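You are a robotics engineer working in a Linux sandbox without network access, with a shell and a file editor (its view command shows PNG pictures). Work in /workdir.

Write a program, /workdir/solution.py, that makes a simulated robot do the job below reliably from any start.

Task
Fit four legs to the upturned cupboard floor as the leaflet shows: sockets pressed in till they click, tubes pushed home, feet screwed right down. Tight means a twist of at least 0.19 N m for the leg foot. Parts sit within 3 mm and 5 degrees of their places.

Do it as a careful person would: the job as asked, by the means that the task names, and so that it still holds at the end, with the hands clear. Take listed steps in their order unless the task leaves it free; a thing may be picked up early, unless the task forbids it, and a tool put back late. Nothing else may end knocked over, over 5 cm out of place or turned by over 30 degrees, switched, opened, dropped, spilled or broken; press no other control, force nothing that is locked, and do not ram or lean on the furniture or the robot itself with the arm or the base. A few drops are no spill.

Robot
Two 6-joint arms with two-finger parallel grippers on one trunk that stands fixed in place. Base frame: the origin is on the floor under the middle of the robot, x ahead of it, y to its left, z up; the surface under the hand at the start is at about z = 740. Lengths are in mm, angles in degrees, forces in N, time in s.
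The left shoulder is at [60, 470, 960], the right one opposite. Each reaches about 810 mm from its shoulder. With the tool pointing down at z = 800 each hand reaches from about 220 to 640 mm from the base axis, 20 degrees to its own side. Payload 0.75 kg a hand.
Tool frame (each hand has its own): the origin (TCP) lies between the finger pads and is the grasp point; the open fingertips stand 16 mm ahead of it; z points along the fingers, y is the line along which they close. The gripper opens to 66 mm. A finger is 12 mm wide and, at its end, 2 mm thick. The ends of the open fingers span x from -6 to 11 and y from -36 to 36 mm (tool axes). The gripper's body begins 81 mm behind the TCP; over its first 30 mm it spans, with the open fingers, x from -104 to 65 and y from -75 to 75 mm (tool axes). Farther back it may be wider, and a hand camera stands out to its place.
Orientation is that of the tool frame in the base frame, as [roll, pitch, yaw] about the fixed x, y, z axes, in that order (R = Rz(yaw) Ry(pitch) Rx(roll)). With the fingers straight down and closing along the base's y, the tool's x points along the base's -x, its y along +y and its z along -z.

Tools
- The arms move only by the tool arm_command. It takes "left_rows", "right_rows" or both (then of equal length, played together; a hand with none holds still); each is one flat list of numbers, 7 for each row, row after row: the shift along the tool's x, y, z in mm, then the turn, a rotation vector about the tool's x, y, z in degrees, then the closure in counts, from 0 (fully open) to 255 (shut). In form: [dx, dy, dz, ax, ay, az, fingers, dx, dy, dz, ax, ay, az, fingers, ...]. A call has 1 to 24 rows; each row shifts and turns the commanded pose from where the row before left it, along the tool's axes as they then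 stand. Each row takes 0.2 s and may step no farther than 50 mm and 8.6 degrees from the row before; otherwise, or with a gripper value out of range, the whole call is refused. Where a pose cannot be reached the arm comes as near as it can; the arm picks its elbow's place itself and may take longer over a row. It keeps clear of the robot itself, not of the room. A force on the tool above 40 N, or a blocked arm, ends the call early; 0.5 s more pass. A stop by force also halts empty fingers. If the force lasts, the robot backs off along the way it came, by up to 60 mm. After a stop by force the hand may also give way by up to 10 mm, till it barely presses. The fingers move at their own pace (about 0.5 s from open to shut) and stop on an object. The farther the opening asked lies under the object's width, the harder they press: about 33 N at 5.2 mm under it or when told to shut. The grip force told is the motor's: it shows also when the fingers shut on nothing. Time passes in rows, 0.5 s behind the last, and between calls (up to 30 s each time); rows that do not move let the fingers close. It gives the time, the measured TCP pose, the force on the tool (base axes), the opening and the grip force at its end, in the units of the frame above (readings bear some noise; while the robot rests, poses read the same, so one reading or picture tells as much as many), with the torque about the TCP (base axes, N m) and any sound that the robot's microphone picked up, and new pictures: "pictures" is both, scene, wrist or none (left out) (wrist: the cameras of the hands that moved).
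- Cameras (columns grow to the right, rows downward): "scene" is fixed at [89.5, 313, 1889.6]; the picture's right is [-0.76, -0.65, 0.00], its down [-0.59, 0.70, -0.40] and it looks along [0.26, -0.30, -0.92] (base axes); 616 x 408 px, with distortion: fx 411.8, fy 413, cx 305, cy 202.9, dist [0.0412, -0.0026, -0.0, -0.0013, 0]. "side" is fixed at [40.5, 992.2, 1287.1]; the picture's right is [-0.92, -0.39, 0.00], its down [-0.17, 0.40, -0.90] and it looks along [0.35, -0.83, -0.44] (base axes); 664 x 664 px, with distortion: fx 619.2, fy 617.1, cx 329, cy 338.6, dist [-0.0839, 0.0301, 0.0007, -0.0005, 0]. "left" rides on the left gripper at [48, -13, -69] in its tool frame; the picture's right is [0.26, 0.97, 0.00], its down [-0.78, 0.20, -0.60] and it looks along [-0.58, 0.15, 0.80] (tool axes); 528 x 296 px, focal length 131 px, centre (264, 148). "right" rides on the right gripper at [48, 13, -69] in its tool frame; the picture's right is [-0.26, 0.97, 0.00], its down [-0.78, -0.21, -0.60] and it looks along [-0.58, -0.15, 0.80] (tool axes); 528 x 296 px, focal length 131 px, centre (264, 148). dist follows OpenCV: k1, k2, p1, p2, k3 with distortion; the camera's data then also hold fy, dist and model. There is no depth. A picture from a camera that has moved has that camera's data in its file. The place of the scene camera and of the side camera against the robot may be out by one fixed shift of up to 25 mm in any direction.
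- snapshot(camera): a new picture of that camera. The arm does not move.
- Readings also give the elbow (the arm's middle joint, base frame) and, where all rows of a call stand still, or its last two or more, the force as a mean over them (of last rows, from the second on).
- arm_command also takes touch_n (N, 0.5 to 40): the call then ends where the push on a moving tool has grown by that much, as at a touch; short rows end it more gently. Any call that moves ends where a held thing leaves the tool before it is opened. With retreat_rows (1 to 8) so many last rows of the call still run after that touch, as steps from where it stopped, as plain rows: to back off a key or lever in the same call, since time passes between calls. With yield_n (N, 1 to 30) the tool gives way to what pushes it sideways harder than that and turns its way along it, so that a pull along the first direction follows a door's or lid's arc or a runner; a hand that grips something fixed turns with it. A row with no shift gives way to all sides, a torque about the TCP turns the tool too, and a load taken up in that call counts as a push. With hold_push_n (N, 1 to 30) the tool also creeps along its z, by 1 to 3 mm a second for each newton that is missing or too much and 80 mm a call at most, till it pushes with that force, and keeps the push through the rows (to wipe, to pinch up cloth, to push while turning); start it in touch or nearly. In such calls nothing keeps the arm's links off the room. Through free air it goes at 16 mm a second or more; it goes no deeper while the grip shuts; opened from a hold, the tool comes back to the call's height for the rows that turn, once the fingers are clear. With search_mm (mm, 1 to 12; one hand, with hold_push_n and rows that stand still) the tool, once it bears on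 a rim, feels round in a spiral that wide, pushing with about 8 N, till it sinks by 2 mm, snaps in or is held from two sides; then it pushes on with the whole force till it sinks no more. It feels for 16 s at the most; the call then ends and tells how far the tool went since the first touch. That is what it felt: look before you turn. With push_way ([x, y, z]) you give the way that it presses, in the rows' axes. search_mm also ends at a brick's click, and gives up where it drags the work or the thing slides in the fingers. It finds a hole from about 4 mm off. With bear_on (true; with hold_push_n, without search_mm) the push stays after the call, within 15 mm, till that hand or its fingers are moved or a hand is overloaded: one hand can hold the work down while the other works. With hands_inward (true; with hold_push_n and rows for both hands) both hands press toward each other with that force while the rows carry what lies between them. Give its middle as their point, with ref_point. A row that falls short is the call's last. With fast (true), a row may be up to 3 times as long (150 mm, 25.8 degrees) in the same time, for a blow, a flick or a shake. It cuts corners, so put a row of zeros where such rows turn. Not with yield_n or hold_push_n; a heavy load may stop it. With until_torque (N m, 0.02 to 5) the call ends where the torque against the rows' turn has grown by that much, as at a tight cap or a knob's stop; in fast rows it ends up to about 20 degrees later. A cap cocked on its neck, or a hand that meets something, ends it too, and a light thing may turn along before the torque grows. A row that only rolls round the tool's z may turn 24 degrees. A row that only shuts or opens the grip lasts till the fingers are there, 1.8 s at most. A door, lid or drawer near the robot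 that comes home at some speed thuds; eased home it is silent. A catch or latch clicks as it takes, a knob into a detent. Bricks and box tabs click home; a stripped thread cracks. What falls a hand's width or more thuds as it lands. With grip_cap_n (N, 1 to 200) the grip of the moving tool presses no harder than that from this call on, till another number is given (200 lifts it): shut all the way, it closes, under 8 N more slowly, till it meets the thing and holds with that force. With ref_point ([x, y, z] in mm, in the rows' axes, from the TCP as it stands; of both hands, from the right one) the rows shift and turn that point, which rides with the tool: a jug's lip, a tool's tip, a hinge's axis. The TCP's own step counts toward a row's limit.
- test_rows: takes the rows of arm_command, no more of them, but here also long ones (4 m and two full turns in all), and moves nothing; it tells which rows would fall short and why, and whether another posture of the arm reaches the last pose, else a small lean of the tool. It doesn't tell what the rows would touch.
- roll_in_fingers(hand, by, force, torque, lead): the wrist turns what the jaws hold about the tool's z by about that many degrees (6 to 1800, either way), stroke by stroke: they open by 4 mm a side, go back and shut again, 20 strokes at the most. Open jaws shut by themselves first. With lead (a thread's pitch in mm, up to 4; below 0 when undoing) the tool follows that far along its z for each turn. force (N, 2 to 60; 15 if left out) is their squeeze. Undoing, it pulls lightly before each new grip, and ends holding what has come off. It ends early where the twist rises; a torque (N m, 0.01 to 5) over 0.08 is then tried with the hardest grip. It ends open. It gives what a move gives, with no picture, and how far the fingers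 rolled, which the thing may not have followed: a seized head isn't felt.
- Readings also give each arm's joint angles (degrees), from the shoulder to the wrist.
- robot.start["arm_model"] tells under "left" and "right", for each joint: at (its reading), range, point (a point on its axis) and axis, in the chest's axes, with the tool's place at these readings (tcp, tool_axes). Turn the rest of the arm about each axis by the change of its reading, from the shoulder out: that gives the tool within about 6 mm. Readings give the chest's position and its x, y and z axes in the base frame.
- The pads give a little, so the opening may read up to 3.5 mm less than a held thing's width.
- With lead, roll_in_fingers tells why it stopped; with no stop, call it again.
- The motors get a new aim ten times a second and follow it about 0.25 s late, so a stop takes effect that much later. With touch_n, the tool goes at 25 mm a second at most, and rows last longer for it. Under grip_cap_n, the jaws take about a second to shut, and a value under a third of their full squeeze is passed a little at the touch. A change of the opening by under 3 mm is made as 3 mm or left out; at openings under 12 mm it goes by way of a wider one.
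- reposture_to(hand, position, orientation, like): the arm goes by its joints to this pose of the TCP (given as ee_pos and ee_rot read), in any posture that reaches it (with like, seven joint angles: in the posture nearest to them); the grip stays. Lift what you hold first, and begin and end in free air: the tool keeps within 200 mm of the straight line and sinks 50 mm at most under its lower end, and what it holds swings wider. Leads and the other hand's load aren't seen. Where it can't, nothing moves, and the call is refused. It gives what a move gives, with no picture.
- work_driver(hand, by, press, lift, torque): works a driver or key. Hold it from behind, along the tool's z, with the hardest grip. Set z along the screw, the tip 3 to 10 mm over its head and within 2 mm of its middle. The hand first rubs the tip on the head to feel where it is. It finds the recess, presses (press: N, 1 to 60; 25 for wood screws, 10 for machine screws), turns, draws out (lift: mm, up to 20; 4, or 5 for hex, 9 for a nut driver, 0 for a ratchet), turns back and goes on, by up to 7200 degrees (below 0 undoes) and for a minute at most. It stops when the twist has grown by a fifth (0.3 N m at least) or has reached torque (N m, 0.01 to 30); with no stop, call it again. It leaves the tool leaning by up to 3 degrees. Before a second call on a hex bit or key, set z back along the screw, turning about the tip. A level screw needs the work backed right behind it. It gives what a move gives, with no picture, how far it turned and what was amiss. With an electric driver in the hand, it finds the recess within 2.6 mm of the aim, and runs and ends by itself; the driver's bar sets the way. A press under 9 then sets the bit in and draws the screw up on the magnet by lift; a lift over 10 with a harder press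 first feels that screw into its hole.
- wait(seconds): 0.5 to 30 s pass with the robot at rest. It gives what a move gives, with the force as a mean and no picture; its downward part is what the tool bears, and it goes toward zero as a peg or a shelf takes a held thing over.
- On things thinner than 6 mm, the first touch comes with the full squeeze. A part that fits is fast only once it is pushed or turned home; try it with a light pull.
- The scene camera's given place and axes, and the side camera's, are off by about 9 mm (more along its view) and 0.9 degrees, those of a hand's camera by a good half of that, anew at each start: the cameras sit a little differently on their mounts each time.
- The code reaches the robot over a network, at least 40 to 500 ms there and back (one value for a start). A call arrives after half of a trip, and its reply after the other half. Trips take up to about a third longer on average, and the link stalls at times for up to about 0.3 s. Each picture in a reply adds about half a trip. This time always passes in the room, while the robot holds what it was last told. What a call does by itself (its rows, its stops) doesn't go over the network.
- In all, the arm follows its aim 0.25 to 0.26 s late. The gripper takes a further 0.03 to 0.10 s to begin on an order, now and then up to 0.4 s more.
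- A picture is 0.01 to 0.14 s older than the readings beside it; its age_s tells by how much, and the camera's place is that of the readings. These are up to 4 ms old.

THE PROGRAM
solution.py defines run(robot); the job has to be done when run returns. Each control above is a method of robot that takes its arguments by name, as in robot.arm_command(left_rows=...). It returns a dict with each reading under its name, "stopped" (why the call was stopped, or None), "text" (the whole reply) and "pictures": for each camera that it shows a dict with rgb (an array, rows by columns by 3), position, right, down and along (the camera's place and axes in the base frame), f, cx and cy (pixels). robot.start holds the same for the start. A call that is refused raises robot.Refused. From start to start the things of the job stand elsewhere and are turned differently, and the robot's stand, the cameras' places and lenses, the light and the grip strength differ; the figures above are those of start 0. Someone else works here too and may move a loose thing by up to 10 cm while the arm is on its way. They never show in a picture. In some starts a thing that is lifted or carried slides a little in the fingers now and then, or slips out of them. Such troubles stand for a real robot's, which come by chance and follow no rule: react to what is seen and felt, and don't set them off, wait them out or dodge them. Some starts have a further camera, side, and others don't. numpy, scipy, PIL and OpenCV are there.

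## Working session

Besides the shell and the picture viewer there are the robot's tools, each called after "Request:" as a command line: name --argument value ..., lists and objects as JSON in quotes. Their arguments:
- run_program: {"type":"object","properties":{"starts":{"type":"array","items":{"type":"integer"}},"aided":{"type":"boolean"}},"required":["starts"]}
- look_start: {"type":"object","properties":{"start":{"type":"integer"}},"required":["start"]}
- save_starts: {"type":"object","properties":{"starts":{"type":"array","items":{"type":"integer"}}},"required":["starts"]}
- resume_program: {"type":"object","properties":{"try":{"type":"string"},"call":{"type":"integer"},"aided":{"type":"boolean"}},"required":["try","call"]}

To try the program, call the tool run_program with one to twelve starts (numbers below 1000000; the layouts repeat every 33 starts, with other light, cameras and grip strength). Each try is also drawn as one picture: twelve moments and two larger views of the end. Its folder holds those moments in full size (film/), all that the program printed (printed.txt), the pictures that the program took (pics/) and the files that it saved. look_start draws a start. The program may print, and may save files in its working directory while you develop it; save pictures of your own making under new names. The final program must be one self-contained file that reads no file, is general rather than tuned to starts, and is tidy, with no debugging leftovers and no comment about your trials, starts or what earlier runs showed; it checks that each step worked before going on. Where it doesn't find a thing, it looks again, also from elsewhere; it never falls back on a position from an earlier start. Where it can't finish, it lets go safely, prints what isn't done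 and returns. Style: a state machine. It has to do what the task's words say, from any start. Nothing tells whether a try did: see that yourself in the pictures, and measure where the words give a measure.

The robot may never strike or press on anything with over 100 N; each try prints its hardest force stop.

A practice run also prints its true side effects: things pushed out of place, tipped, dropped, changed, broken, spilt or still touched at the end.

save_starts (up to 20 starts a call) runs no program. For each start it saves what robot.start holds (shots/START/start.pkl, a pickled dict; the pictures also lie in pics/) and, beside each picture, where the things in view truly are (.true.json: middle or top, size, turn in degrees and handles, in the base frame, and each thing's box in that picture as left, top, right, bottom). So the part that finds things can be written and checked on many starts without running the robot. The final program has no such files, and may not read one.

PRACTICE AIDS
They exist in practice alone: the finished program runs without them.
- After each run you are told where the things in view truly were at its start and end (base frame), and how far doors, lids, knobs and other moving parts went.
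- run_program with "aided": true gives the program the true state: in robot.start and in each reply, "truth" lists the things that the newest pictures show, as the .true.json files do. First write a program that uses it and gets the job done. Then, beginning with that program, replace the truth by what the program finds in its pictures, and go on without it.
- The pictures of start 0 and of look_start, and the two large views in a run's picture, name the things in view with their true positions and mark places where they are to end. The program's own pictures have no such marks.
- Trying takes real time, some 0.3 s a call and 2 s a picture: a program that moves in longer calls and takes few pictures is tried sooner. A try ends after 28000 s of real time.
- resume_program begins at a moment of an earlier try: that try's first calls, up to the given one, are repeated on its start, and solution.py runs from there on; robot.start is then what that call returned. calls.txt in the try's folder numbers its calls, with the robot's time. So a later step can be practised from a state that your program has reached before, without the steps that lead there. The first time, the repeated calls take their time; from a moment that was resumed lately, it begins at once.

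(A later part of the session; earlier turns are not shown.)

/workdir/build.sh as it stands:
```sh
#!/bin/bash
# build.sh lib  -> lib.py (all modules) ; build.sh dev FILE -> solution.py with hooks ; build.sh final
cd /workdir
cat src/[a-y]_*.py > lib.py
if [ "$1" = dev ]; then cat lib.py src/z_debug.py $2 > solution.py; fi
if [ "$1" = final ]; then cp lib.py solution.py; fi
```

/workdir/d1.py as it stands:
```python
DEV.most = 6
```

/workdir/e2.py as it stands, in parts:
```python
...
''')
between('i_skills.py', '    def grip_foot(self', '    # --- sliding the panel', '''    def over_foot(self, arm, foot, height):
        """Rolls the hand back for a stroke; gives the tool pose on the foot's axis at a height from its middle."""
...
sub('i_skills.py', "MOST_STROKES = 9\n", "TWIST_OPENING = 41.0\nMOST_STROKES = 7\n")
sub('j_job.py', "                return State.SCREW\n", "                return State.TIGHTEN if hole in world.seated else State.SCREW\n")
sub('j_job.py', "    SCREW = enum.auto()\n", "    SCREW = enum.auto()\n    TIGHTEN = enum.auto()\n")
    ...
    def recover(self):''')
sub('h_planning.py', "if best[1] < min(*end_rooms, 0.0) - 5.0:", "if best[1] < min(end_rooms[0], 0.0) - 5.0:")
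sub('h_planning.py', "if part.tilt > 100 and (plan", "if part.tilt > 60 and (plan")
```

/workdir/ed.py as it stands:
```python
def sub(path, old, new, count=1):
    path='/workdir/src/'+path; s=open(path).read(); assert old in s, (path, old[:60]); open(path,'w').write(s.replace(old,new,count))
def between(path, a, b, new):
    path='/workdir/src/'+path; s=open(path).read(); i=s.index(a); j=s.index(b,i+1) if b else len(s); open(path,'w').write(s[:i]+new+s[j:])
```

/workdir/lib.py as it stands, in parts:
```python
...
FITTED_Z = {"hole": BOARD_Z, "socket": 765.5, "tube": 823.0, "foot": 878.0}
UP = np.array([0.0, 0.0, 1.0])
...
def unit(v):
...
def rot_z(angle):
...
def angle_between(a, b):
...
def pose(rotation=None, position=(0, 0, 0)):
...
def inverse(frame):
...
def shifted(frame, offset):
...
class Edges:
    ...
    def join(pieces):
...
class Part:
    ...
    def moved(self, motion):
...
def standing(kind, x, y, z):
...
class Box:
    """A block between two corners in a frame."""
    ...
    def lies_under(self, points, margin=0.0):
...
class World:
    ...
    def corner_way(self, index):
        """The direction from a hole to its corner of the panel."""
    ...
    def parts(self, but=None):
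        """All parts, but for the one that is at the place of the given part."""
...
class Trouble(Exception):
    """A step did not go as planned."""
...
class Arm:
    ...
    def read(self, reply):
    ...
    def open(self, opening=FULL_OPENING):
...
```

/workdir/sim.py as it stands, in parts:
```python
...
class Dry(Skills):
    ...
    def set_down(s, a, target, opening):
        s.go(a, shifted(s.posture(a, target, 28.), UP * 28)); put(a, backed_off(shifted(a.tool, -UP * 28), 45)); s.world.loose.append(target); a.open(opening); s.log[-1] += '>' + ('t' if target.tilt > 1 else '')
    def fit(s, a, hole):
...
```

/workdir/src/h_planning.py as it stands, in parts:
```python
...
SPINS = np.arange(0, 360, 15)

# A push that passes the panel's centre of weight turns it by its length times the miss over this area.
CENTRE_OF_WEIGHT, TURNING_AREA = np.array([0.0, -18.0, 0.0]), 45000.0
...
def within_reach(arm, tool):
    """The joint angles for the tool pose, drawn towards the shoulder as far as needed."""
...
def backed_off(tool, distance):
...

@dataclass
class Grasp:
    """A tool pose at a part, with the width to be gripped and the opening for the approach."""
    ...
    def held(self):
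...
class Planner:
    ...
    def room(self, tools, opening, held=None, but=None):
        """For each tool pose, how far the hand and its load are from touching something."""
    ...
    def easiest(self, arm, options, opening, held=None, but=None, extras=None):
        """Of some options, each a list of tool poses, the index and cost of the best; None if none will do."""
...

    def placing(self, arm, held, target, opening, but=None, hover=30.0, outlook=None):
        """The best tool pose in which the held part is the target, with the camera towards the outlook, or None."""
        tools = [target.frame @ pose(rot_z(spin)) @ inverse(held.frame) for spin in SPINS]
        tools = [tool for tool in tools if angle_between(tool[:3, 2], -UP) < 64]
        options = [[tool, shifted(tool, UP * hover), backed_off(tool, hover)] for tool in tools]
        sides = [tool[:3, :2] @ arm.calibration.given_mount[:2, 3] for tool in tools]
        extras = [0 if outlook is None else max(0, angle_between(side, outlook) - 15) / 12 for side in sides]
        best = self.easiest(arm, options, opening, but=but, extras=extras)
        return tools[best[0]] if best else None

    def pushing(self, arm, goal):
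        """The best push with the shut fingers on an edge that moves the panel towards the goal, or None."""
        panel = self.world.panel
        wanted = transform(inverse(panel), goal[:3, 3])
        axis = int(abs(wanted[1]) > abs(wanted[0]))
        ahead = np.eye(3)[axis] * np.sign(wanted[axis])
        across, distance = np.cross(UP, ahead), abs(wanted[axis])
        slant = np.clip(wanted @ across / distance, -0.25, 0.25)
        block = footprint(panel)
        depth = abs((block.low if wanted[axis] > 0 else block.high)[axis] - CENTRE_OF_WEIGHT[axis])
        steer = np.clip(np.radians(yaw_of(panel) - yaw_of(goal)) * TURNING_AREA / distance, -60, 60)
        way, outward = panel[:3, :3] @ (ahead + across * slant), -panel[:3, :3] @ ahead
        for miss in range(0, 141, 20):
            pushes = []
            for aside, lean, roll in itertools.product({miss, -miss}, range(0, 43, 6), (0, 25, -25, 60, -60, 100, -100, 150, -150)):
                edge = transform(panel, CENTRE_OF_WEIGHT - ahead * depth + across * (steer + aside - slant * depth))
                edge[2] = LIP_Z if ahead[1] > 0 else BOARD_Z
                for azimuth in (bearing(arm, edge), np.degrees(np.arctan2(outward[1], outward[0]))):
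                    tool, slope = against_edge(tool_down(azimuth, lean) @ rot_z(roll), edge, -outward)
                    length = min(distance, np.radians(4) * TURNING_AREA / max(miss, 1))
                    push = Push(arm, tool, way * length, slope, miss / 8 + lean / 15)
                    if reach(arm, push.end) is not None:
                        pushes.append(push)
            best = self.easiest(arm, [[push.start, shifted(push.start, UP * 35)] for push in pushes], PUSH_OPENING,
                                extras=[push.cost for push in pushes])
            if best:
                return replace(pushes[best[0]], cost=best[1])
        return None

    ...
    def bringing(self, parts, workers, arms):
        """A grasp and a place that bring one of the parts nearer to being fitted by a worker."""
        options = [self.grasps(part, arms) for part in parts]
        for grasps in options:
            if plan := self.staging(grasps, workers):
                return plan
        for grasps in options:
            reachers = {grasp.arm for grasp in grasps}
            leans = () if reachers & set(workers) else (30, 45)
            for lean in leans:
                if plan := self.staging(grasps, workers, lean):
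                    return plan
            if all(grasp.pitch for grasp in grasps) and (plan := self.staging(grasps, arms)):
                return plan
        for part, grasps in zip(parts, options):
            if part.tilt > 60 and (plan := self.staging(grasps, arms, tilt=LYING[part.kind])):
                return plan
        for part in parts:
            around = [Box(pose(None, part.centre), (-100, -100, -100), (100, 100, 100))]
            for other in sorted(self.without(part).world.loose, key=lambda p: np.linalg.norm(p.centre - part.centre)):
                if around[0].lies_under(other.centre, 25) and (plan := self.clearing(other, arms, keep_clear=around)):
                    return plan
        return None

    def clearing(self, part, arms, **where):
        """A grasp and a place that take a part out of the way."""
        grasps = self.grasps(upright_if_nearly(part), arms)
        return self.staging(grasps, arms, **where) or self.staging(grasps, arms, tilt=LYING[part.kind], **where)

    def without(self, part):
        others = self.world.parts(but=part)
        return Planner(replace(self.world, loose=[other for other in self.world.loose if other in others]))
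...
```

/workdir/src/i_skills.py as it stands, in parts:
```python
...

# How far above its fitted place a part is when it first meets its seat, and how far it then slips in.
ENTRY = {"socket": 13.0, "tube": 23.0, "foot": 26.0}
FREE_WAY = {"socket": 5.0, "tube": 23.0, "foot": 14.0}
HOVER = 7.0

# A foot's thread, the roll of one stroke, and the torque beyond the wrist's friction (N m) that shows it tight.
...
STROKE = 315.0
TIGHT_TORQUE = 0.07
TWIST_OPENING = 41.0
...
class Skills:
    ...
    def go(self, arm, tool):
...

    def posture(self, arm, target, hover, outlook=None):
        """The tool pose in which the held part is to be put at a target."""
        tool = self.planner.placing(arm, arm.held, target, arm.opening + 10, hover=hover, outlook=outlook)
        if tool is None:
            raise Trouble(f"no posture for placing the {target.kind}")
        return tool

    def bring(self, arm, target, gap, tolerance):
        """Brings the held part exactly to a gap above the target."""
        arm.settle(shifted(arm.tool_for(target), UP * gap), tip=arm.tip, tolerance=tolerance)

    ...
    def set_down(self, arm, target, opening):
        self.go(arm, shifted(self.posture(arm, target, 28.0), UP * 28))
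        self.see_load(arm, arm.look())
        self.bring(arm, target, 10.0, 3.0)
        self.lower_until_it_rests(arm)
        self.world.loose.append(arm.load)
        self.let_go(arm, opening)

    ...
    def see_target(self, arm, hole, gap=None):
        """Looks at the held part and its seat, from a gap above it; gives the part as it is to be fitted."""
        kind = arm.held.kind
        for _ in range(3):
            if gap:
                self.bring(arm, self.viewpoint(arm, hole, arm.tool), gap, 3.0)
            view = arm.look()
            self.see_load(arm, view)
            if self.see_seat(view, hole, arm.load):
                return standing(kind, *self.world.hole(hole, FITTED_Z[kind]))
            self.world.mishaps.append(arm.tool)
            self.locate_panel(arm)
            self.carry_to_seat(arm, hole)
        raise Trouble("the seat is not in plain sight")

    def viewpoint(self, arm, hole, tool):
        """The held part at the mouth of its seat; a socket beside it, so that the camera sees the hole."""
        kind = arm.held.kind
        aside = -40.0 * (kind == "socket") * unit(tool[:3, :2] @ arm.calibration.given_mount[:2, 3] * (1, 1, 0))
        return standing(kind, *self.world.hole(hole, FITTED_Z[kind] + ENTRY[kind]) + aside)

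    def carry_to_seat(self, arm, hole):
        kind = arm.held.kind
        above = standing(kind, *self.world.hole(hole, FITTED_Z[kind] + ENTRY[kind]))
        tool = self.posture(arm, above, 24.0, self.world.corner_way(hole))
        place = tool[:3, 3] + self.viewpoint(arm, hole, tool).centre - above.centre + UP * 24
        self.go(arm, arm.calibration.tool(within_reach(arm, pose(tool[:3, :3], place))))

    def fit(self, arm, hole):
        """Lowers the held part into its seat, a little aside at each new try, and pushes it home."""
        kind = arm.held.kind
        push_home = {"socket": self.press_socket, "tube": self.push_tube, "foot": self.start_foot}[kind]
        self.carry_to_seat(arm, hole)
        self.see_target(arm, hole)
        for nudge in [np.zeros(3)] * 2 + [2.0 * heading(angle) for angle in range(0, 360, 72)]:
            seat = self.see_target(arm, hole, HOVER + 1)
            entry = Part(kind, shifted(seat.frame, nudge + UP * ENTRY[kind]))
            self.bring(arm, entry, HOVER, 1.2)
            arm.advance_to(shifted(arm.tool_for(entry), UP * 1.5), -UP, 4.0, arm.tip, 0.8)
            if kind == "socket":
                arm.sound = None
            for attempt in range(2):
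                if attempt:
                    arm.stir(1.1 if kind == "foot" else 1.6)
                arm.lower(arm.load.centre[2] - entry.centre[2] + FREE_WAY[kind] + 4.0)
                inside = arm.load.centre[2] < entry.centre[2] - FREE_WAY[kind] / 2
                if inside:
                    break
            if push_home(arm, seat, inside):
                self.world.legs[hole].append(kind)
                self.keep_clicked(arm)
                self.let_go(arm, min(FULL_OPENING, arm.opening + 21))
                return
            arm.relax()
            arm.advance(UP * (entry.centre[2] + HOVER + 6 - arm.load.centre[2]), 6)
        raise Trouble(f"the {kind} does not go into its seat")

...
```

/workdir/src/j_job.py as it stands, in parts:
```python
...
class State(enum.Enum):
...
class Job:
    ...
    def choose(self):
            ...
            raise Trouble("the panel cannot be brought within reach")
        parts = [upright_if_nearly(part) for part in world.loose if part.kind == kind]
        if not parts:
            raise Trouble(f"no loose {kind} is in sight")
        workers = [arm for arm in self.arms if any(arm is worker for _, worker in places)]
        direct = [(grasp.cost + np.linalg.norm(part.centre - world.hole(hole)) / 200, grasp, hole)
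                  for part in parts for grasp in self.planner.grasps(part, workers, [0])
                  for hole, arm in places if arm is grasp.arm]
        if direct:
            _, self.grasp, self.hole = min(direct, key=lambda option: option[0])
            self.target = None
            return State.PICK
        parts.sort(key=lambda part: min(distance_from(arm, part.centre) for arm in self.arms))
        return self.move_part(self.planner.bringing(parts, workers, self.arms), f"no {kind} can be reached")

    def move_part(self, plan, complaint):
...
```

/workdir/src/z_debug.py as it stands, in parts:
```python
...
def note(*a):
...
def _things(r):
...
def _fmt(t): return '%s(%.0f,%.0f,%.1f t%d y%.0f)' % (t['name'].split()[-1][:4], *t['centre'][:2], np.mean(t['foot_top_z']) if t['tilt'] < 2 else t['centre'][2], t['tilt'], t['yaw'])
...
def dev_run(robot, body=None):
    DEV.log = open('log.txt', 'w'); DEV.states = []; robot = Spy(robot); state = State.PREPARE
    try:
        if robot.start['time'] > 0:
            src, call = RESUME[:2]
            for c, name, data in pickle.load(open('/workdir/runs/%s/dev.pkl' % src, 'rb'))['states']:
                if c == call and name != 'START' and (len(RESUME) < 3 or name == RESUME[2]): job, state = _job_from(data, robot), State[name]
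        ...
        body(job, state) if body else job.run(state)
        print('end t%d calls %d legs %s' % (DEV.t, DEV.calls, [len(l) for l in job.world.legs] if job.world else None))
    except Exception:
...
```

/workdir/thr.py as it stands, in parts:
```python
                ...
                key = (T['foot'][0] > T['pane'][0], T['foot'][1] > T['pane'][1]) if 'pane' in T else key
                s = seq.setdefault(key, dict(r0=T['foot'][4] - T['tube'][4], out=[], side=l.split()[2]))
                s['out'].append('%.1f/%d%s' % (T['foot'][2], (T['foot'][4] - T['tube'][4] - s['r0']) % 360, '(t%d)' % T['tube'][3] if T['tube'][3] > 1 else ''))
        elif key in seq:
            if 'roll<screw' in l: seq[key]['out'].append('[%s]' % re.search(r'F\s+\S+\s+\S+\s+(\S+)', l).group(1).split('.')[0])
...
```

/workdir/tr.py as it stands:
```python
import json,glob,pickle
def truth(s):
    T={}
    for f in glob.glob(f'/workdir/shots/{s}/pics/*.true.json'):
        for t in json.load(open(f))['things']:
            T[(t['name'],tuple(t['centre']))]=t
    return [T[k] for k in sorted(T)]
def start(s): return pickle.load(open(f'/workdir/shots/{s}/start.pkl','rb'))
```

```bash
cd /workdir && cp -r src src_bak_ctx && cat > e3.py <<'EOF'
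from ed import *
sub('h_planning.py', '''# A push that passes''', '''# How far above its fitted place a part is when it first meets its seat, and how far it then slips in.
ENTRY = {"socket": 13.0, "tube": 23.0, "foot": 26.0}
FREE_WAY = {"socket": 5.0, "tube": 23.0, "foot": 14.0}

# A push that passes''')
sub('i_skills.py', '''# How far above its fitted place a part is when it first meets its seat, and how far it then slips in.
ENTRY = {"socket": 13.0, "tube": 23.0, "foot": 26.0}
FREE_WAY = {"socket": 5.0, "tube": 23.0, "foot": 14.0}
HOVER = 7.0
''', '''# The gap at which a part is lined up over its seat.
HOVER = 7.0
''')
sub('h_planning.py', '''@dataclass
class Grasp:''', '''def at_mouth(world, hole, kind):
    """A part as it first meets its seat."""
    return standing(kind, *world.hole(hole, FITTED_Z[kind] + ENTRY[kind]))


def camera_side(arm, tool):
    return unit(tool[:3, :2] @ arm.calibration.given_mount[:2, 3] * (1, 1, 0))


def step_aside(arm, tool, kind):
    """How far a part is held from its seat while the camera looks; only a socket would hide it."""
    return -40.0 * (kind == "socket") * camera_side(arm, tool)


def tools_for(held, target):
    """The tool poses, all round its axis, in which the held part is the target."""
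    tools = [target.frame @ pose(rot_z(spin)) @ inverse(held.frame) for spin in SPINS]
    return [tool for tool in tools if angle_between(tool[:3, 2], -UP) < 64]


@dataclass
class Grasp:''')
between('h_planning.py', '    def placing(', '    def pushing(', '''    def placing(self, arm, held, target, opening, but=None):
        """The best tool pose in which the held part is the target, or None."""
        tools = tools_for(held, target)
        best = self.easiest(arm, [[tool, shifted(tool, UP * 28), backed_off(tool, 28)] for tool in tools], opening, but=but)
        return tools[best[0]] if best else None

    def fitting(self, arm, held, hole, opening):
        """The best tool pose at a seat, with the camera towards the corner and room to step aside, or None."""
        tools = tools_for(held, at_mouth(self.world, hole, held.kind))
        rooms = self.room([shifted(tool, UP * 16 + step_aside(arm, tool, held.kind)) for tool in tools], opening, held)
        tools = [tool for tool, room in zip(tools, rooms) if room > 9]
        extras = [max(0, angle_between(camera_side(arm, tool), self.world.corner_way(hole)) - 15) / 12 for tool in tools]
        best = self.easiest(arm, [[tool, shifted(tool, UP * 24)] for tool in tools], opening, extras=extras)
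        return tools[best[0]] if best else None

''')
between('h_planning.py', '''        for part in parts:
            around''', '    def clearing(', '''        for part in parts:
            if plan := self.making_room(part.centre, arms, but=part):
                return plan
        return None

    def making_room(self, place, arms, but=None):
        """A grasp and a spot that take away the loose part that is nearest to a place, or None."""
        around = Box(pose(None, place), (-100, -100, -100), (100, 100, 100))
        for part in sorted(self.without(but).world.loose, key=lambda p: np.linalg.norm(p.centre - place)):
            if around.lies_under(part.centre, 25) and (plan := self.clearing(part, arms, keep_clear=[around])):
                return plan
        return None

''')
between('i_skills.py', '    def posture(', '    def bring(', '')
sub('i_skills.py', '''        self.go(arm, shifted(self.posture(arm, target, 28.0), UP * 28))
''', '''        tool = self.planner.placing(arm, arm.held, target, arm.opening + 10)
        if tool is None:
            raise Trouble(f"no posture for setting the {target.kind} down")
        self.go(arm, shifted(tool, UP * 28))
''')
sub('i_skills.py', '''                self.bring(arm, self.viewpoint(arm, hole, arm.tool), gap, 3.0)
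''', '''                viewpoint = at_mouth(self.world, hole, kind).moved(pose(None, step_aside(arm, arm.tool, kind)))
                self.bring(arm, viewpoint, gap, 3.0)
''')
between('i_skills.py', '    def viewpoint(', '    def fit(', '''    def carry_to_seat(self, arm, hole):
        kind = arm.held.kind
        tool = self.planner.fitting(arm, arm.held, hole, arm.opening + 10)
        if tool is None:
            raise Trouble(f"no posture for fitting the {kind}")
        self.go(arm, arm.calibration.tool(within_reach(arm, shifted(tool, UP * 24 + step_aside(arm, tool, kind)))))

''')
sub('i_skills.py', 'TIGHT_TORQUE = 0.07', 'TIGHT_TORQUE = 0.11')
between('j_job.py', '        if direct:', '        parts.sort(', '''        for _, grasp, hole in sorted(direct, key=lambda option: option[0]):
            if self.planner.without(grasp.part).fitting(grasp.arm, grasp.held, hole, grasp.width + 12) is not None:
                self.grasp, self.hole, self.target = grasp, hole, None
                return State.PICK
        for _, grasp, hole in direct:
            if plan := self.planner.making_room(world.hole(hole), self.arms, but=grasp.part):
                return self.move_part(plan, "")
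''')
EOF
python3 e3.py && sed -n '/def choose/,/def slide/p' src/j_job.py
```

```text
    def choose(self):
        """Decides on the next step."""
        world, tasks = self.world, self.world.tasks()
        if not tasks:
            self.panel_goal = self.home
            return State.SLIDE if np.linalg.norm((world.panel - self.home)[:3, 3]) > 28 else State.FINISH
        kind, places = tasks[0][0], self.places(world.panel)
        for hole, arm in sorted(places, key=lambda place: distance_from(place[1], world.hole(place[0]))):
            if kind in world.legs[hole]:
                self.take_over(arm)
                self.hole = hole
                return State.TIGHTEN if hole in world.seated else State.SCREW
        holes = {hole for k, hole in tasks if k == kind}
        if holes != {hole for hole, _ in places}:
            self.panel_goal = best_panel_pose(world, self.home, tasks, self.arms)
            then = {hole for hole, _ in self.places(self.panel_goal)}
            if (then == holes and self.slides < 5) or (then and not places):
                return State.SLIDE
        if not places:
            raise Trouble("the panel cannot be brought within reach")
        parts = [upright_if_nearly(part) for part in world.loose if part.kind == kind]
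        if not parts:
            raise Trouble(f"no loose {kind} is in sight")
        workers = [arm for arm in self.arms if any(arm is worker for _, worker in places)]
        direct = [(grasp.cost + np.linalg.norm(part.centre - world.hole(hole)) / 200, grasp, hole)
                  for part in parts for grasp in self.planner.grasps(part, workers, [0])
                  for hole, arm in places if arm is grasp.arm]
        for _, grasp, hole in sorted(direct, key=lambda option: option[0]):
            if self.planner.without(grasp.part).fitting(grasp.arm, grasp.held, hole, grasp.width + 12) is not None:
                self.grasp, self.hole, self.target = grasp, hole, None
                return State.PICK
        for _, grasp, hole in direct:
            if plan := self.planner.making_room(world.hole(hole), self.arms, but=grasp.part):
                return self.move_part(plan, "")
        parts.sort(key=lambda part: min(distance_from(arm, part.centre) for arm in self.arms))
        return self.move_part(self.planner.bringing(parts, workers, self.arms), f"no {kind} can be reached")

    def move_part(self, plan, complaint):
        if plan is None:
            raise Trouble(complaint)
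        self.grasp, self.target = plan
        return State.PICK

    def slide(self):
```

```bash
cd /workdir && python3 - <<'EOF'
s=open('sim.py').read()
s=s.replace("s.go(a, shifted(s.posture(a, target, 28.), UP * 28))","s.go(a, shifted(s.planner.placing(a, a.held, target, a.opening + 10), UP * 28))")
open('sim.py','w').write(s)
s=open('src/z_debug.py').read()
s=s.replace("""        print('end t%d calls""","""        T = _things(robot.snapshot(camera='scene'))
        if T: note('FINAL', ' '.join(_fmt(t) for t in T))
        print('end t%d calls""")
open('src/z_debug.py','w').write(s)
s=open('thr.py').read()
s=s.replace("s = seq.setdefault(key, dict(r0=T['foot'][4] - T['tube'][4], out=[], side=l.split()[2]))","s = seq.setdefault(key, dict(r0=T['foot'][4] - T['tube'][4], out=[], side=l.split()[2]))")
s=s.replace("        elif key in seq:","""        elif l.startswith('FINAL'):
            A = [(k, float(x), float(y), float(z), int(t), int(w)) for k, x, y, z, t, w in re.findall(r'(\\w{4})\\((-?\\d+),(-?\\d+),([\\d.]+) t(\\d+) y(-?\\d+)', l)]
            pn = [a for a in A if a[0] == 'pane'][0]
            for k, s in seq.items():
                G = {a[0]: a for a in A if a[0] != 'pane' and k == (a[1] > pn[1], a[2] > pn[2]) and abs(a[1] - pn[1]) < 120 and abs(a[2] - pn[2]) < 190}
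                if 'foot' in G and 'tube' in G: s['out'].append('==> %.1f/%d t%d %s' % (G['foot'][3], (G['foot'][5] - G['tube'][5] - s['r0']) % 360, G['foot'][4], G['sock'][3] if 'sock' in G else '-'))
        elif key in seq:""")
open('thr.py','w').write(s)
EOF
./build.sh lib && time OMP_NUM_THREADS=1 timeout 570 python3 sim.py 2>&1 | cut -c1-330
```

```text
 0 [460  70] n12 6s slideL[-90, 0](l30 s42 y-10 r0) Ls2 Ls0 Ls> Rs3 Ls(38)> Rs1 Rt3 Rt1 Rt> Lt2 Rt(30)> Lt0 Lf2 Rf3 Lf0 Rf1 slideL[0, 0](l6 s22 y-13 r0) OK
 1 [460  70] n12 6s slideL[-90, 0](l30 s42 y-10 r0) Ls2 Ls0 Ls> Rs3 Ls(30)> Rs1 Rt3 Rt1 Rt> Lt2 Rt(38)> Lt0 Rf3 Lf2 Lf0 Rf(15)> Rf1 slideR[0, 0](l6 s22 y-22 r0) OK
 2 [460  70] n12 5s slideL[-90, 0](l30 s42 y-10 r0) Ls2 Ls0 Ls> Rs3 Ls> Rs1 Rt1 Rt3 Rt> Lt2 Rt(38)> Lt0 Lf2 Rf3 Rf1 Lf(30)> Lf0 slideL[0, 0](l6 s22 y-22 r0) OK
 3 [460  70] n12 5s slideL[-90, 0](l30 s42 y-10 r0) Ls2 Ls0 Ls(15)> Rs3 Ls(30)> Rs1 Rt1 Rt3 Rt> Lt2 Rt(45)> Lt0 Lf2 Rf1 Lf0 Rf(30)> Rf3 slideL[0, 0](l6 s22 y-13 r0) OK
 4 [460  70] n12 8s Ls(15)> slideL[-90, 0](l30 s42 y-10 r0) Ls2 Ls0 Ls> Rs3 Ls(15)> Rs1 Rt3 Rt1 Rt> Lt2 Rt(30)> Lt0 Rf3 Lf2 Rf1 Lf0 slideL[0, 0](l6 s22 y-22 r0) OK
 5 [510  70] n12 8s slideL[-111, -28](l36 s53 y37 r1) Ls2 Ls0 Ls(15)> Rs3 Ls(45)> Rs1 Rt3 Rt1 Rt(15)> Lt2 Rt(30)> Lt0 Lf2 Rf1 Lf0 slideL[-130, -25](l36 s46 y-67 r0) Rf3 slideR[0, 0](l0 s16 y-38 r0) OK
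 6 [460  70] n12 7s slideL[-90, 0](l30 s42 y-10 r0) Ls2 Ls0 Ls> Rs3 Ls(-15)> Rs1 Rt3 Rt1 Rt> Lt2 Rt(15)> Lt0 Rf3 Lf2 Lf0 Rf1 slideR[0, 0](l6 s22 y-16 r0) OK
 7 [460  70] n12 7s slideL[-90, 0](l30 s42 y-10 r0) Ls2 Ls0 Ls(-30)> Rs3 Ls> Rs1 Rt3 Rt1 Rt(15)> Lt2 Rt(30)> Lt0 Lf2 Rf3 Lf0 Rf1 slideR[0, 0](l6 s22 y-22 r0) OK
 8 [460 -30] n12 12s Rt> Rt> slideR[-55, 0](l30 s42 y-25 r0) Ls2 Ls0 Ls(-30)> Rs1 Ls(30)> Rs3 Rt3 Rt1 Rt> Lt0 Rt(15)> Lt2 Rf1 Lf0 Rf(30)> Rf3 Lf(30)> Lf2 slideR[0, 0](l0 s16 y-13 r0) OK
 9 [510  20] n12 8s slideL[-40, 0](l42 s59 y64 r3) slideR[-99, 0](l36 s53 y-79 r0) Ls0 Ls2 Ls(30)> Rs3 Ls(30)> Rs1 Rt1 Rt3 Rt(15)> Lt2 Rt(38)> Lt0 Lf0 Lf2 Rf3 Rf1 slideR[0, 0](l0 s17 y-12 r-1) OK
10 [460 170] n12 10s slideL[-110, 27](l24 s42 y-47 r0) Ls2 Ls0 Ls1 Ls(30)> Ls3 Rt1 Lt(30)> Lt3 Lt(38)> Lt2 Rt(38)> Lt0 Lf2 Rf1 Lf0 Rf> Lf(30)> Lf3 slideL[0, 1](l24 s45 y12 r0) OK
11 [460  20] n12 6s slideL[-55, 0](l36 s47 y9 r1) Ls0 Ls2 Ls> Rs1 Ls(38)> Rs3 Rt3 Rt1 Rt> Lt0 Rt(30)> Lt2 Lf2 Rf3 Rf1 Lf0 slideL[0, 0](l0 s17 y-3 r0) OK
12 [460  20] n12 6s slideL[-45, 0](l36 s47 y9 r1) Ls2 Ls0 Ls(-30)> Rs1 Ls(15)> Rs3 Rt1 Rt3 Rt> Lt0 Rt(30)> Lt2 Rf3 Lf0 Lf2 Rf1 slideR[1, 0](l0 s17 y10 r0) OK
13 [460  70] n12 7s slideL[-90, 0](l30 s42 y-10 r0) Ls2 Ls0 Ls(-15)> Rs3 Ls> Rs1 Rt1 Rt3 Rt> Lt2 Rt(38)> Lt0 Rf3 Lf2 Rf1 Lf(45)> Lf0 slideL[0, 0](l6 s22 y-16 r0) OK
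14 [460  70] n12 5s slideL[-90, 0](l30 s42 y-10 r0) Ls2 Ls0 Ls(15)> Rs3 Ls(15)> Rs1 Rt3 Rt1 Rt> Lt2 Rt(38)> Lt0 Rf3 Lf2 Rf1 Lf0 slideL[0, 0](l6 s22 y-13 r0) OK
15 [410 170] n12 9s slideL[-65, 16](l12 s32 y-48 r0) Ls2 Ls0 Ls3 Ls1 Rt1 Rt(-15)> Lt3 Rt(15)> Lt0 Rt(30)> Lt2 slideL[-65, 25](l6 s27 y-230 r0) Lf2 Lf0 Rf1 Rf(38)> Lf(38)> Lf3 slideL[0, 9](l30 s51 y10 r0) OK
16 [460  20] n12 5s slideL[-55, 0](l36 s47 y9 r1) Ls2 Ls0 Ls(-30)> Rs1 Ls(15)> Rs3 Rt3 Rt1 Rt> Lt0 Rt> Lt2 Lf2 Rf3 Lf0 Rf(30)> Rf1 slideR[1, 0](l12 s33 y6 r0) OK
17 [460  70] n12 7s slideL[-90, 0](l30 s42 y-10 r0) Ls2 Ls0 Ls> Rs3 Ls(30)> Rs1 Rt3 Rt1 Rt> Lt2 Rt(38)> Lt0 Lf2 Rf3 Rf1 Lf0 slideL[0, 0](l6 s22 y-22 r0) OK
18 [410  20] n12 5s Ls0 Ls2 Ls> Rs1 Ls(-15)> Rs3 Rt1 Rt3 Rt> Lt0 Rt(15)> Lt2 Lf2 Rf1 Lf0 Rf3 OK
19 [460 120] n12 7s slideL[-110, -28](l24 s42 y16 r0) Ls2 Ls0 Ls1 Ls(30)> Rs3 Rt1 Rt3 Rt(15)> Lt2 Rt(38)> Lt0 Rf1 Lf2 Rf3 Lf0 slideL[1, -1](l30 s46 y-23 r-4) OK
20 [410  70] n12 6s slideL[-40, 0](l24 s42 y-16 r0) Ls2 Ls0 Ls> Rs1 Ls(-15)> Rs3 Rt3 Rt1 Rt(-15)> Lt0 Rt(15)> Lt2 Lf2 Rf3 Rf1 Lf0 slideL[0, 0](l6 s22 y-22 r0) OK
21 [460  70] n12 7s Rt> slideL[-90, 0](l30 s42 y-10 r0) Ls2 Ls0 Ls> Rs3 Ls> Rs1 Rt3 Rt1 Rt> Lt2 Rt(30)> Lt0 Rf1 Lf2 Rf3 Lf0 slideL[0, 0](l6 s22 y-7 r0) OK
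22 [460  70] n12 7s Rt> slideL[-90, 0](l30 s42 y-10 r0) Ls2 Ls0 Ls(-30)> Rs3 Ls> Rs1 Rt3 Rt1 Rt> Lt2 Rt(30)> Lt0 Lf2 Rf3 Rf1 Lf0 slideL[0, 0](l6 s22 y-22 r0) OK
23 [460  70] n12 11s Rt> slideL[-90, 0](l30 s42 y-10 r0) Ls2 Ls0 Ls> Rs3 Ls(15)> Rs1 Rt3 Rt1 Rt> Lt2 Rt> Lt0 Lf2 Lf0 Rf3 Rf(45)> Rf1 slideR[0, 0](l6 s22 y-16 r0) OK
24 [460 -30] n12 8s Rt> slideR[-55, 0](l30 s42 y-25 r0) Ls2 Ls0 Ls> Rs1 Ls(50)> Rs3 Rt3 Rt1 Rt> Lt0 Rt> Lt2 Lf2 Rf3 Lf0 Rf1 slideR[0, 0](l0 s16 y-13 r0) OK
25 [410  20] n12 5s Ls0 Ls2 Ls> Rs1 Ls(15)> Rs3 Rt1 Rt3 Rt> Lt0 Rt(45)> Lt2 Rf3 Rf1 Lf2 Lf0 OK
26 [510 170] n12 22s Ls2 Ls0 Ls(-30)> Ls1!45 Rt> slideL[-165, 25](l36 s52 y-35 r0) Ls(30)> Ls3 Rt(-45)> Lt3 slideL[-110, 12](l30 s51 y20 r0) Rt1 Rt(15)> Lt0 Rt(30)> Lt2 Lf2 Lf0 Rf> Lf(30)> Lf1 slideL[-165, 25](l12 s32 y-54 r0) Rf(38)> Lf(38)> Lf3 slideL[0, 0](l30 s51 y-1 r1) OK
27 [460  70] n12 10s Rt> slideL[-90, 0](l30 s42 y-10 r0) Ls2 Ls0 Ls> Rs3 Ls(38)> Rs1 Rt3 Rt1 Rt> Lt2 Rt(30)> Lt0 Rf3 Lf2 Lf(15)> Lf0 Rf(30)> Rf1 slideR[0, 0](l6 s22 y-16 r0) OK
28 [410  20] n12 5s Ls0 Ls2 Ls> Rs1 Ls> Rt(15)> Rs3 Rt3 Rt1 Rt> Lt0 Rt> Lt2 Rf3 Lf2 Rf1 Lf0 OK
29 [460 -30] n12 6s Rt> slideR[-55, 0](l30 s42 y-25 r0) Ls2 Ls0 Ls(30)> Rs1 Ls(30)> Rs3 Rt3 Rt1 Rt> Lt0 Rt(15)> Lt2 Lf2 Rf3 Lf0 Rf(30)> Rf1 slideR[0, 0](l0 s16 y-13 r0) OK
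30 [510  70] n12 8s Rt> slideL[-111, -28](l36 s53 y37 r1) Ls2 Ls0 Ls(15)> Rs3 Ls(38)> Rs1 Rt3 Rt1 Rt(-15)> Lt2 Rt(38)> Lt0 Rf1 Lf2 Lf0 slideL[-130, -25](l36 s46 y-67 r0) Rf3 slideR[0, 0](l0 s16 y-35 r0) OK
31 [460  20] n12 7s Rt> slideR[-55, 0](l36 s47 y-45 r-1) Ls0 Ls2 Ls> Rs1 Ls(30)> Rs3 Rt3 Rt1 Rt> Lt0 Rt> Lt2 Rf3 Lf2 Lf0 Rf1 slideR[-1, 0](l0 s19 y-44 r0) OK
32 [460  70] n12 5s Rt> slideL[-90, 0](l30 s42 y-10 r0) Ls0 Ls2 Ls(-30)> Rs3 Ls(15)> Rs1 Rt3 Rt1 Rt> Lt2 Rt(30)> Lt0 Lf2 Rf3 Rf1 Lf0 slideL[0, 0](l6 s22 y-7 r0) OK
real	2m4.120s
user	3m58.829s
sys	0m0.929s
```

```bash
cd /workdir && ./build.sh dev d1.py && python3 -c "import ast;ast.parse(open('solution.py').read())"
```

```text
(no output)
```

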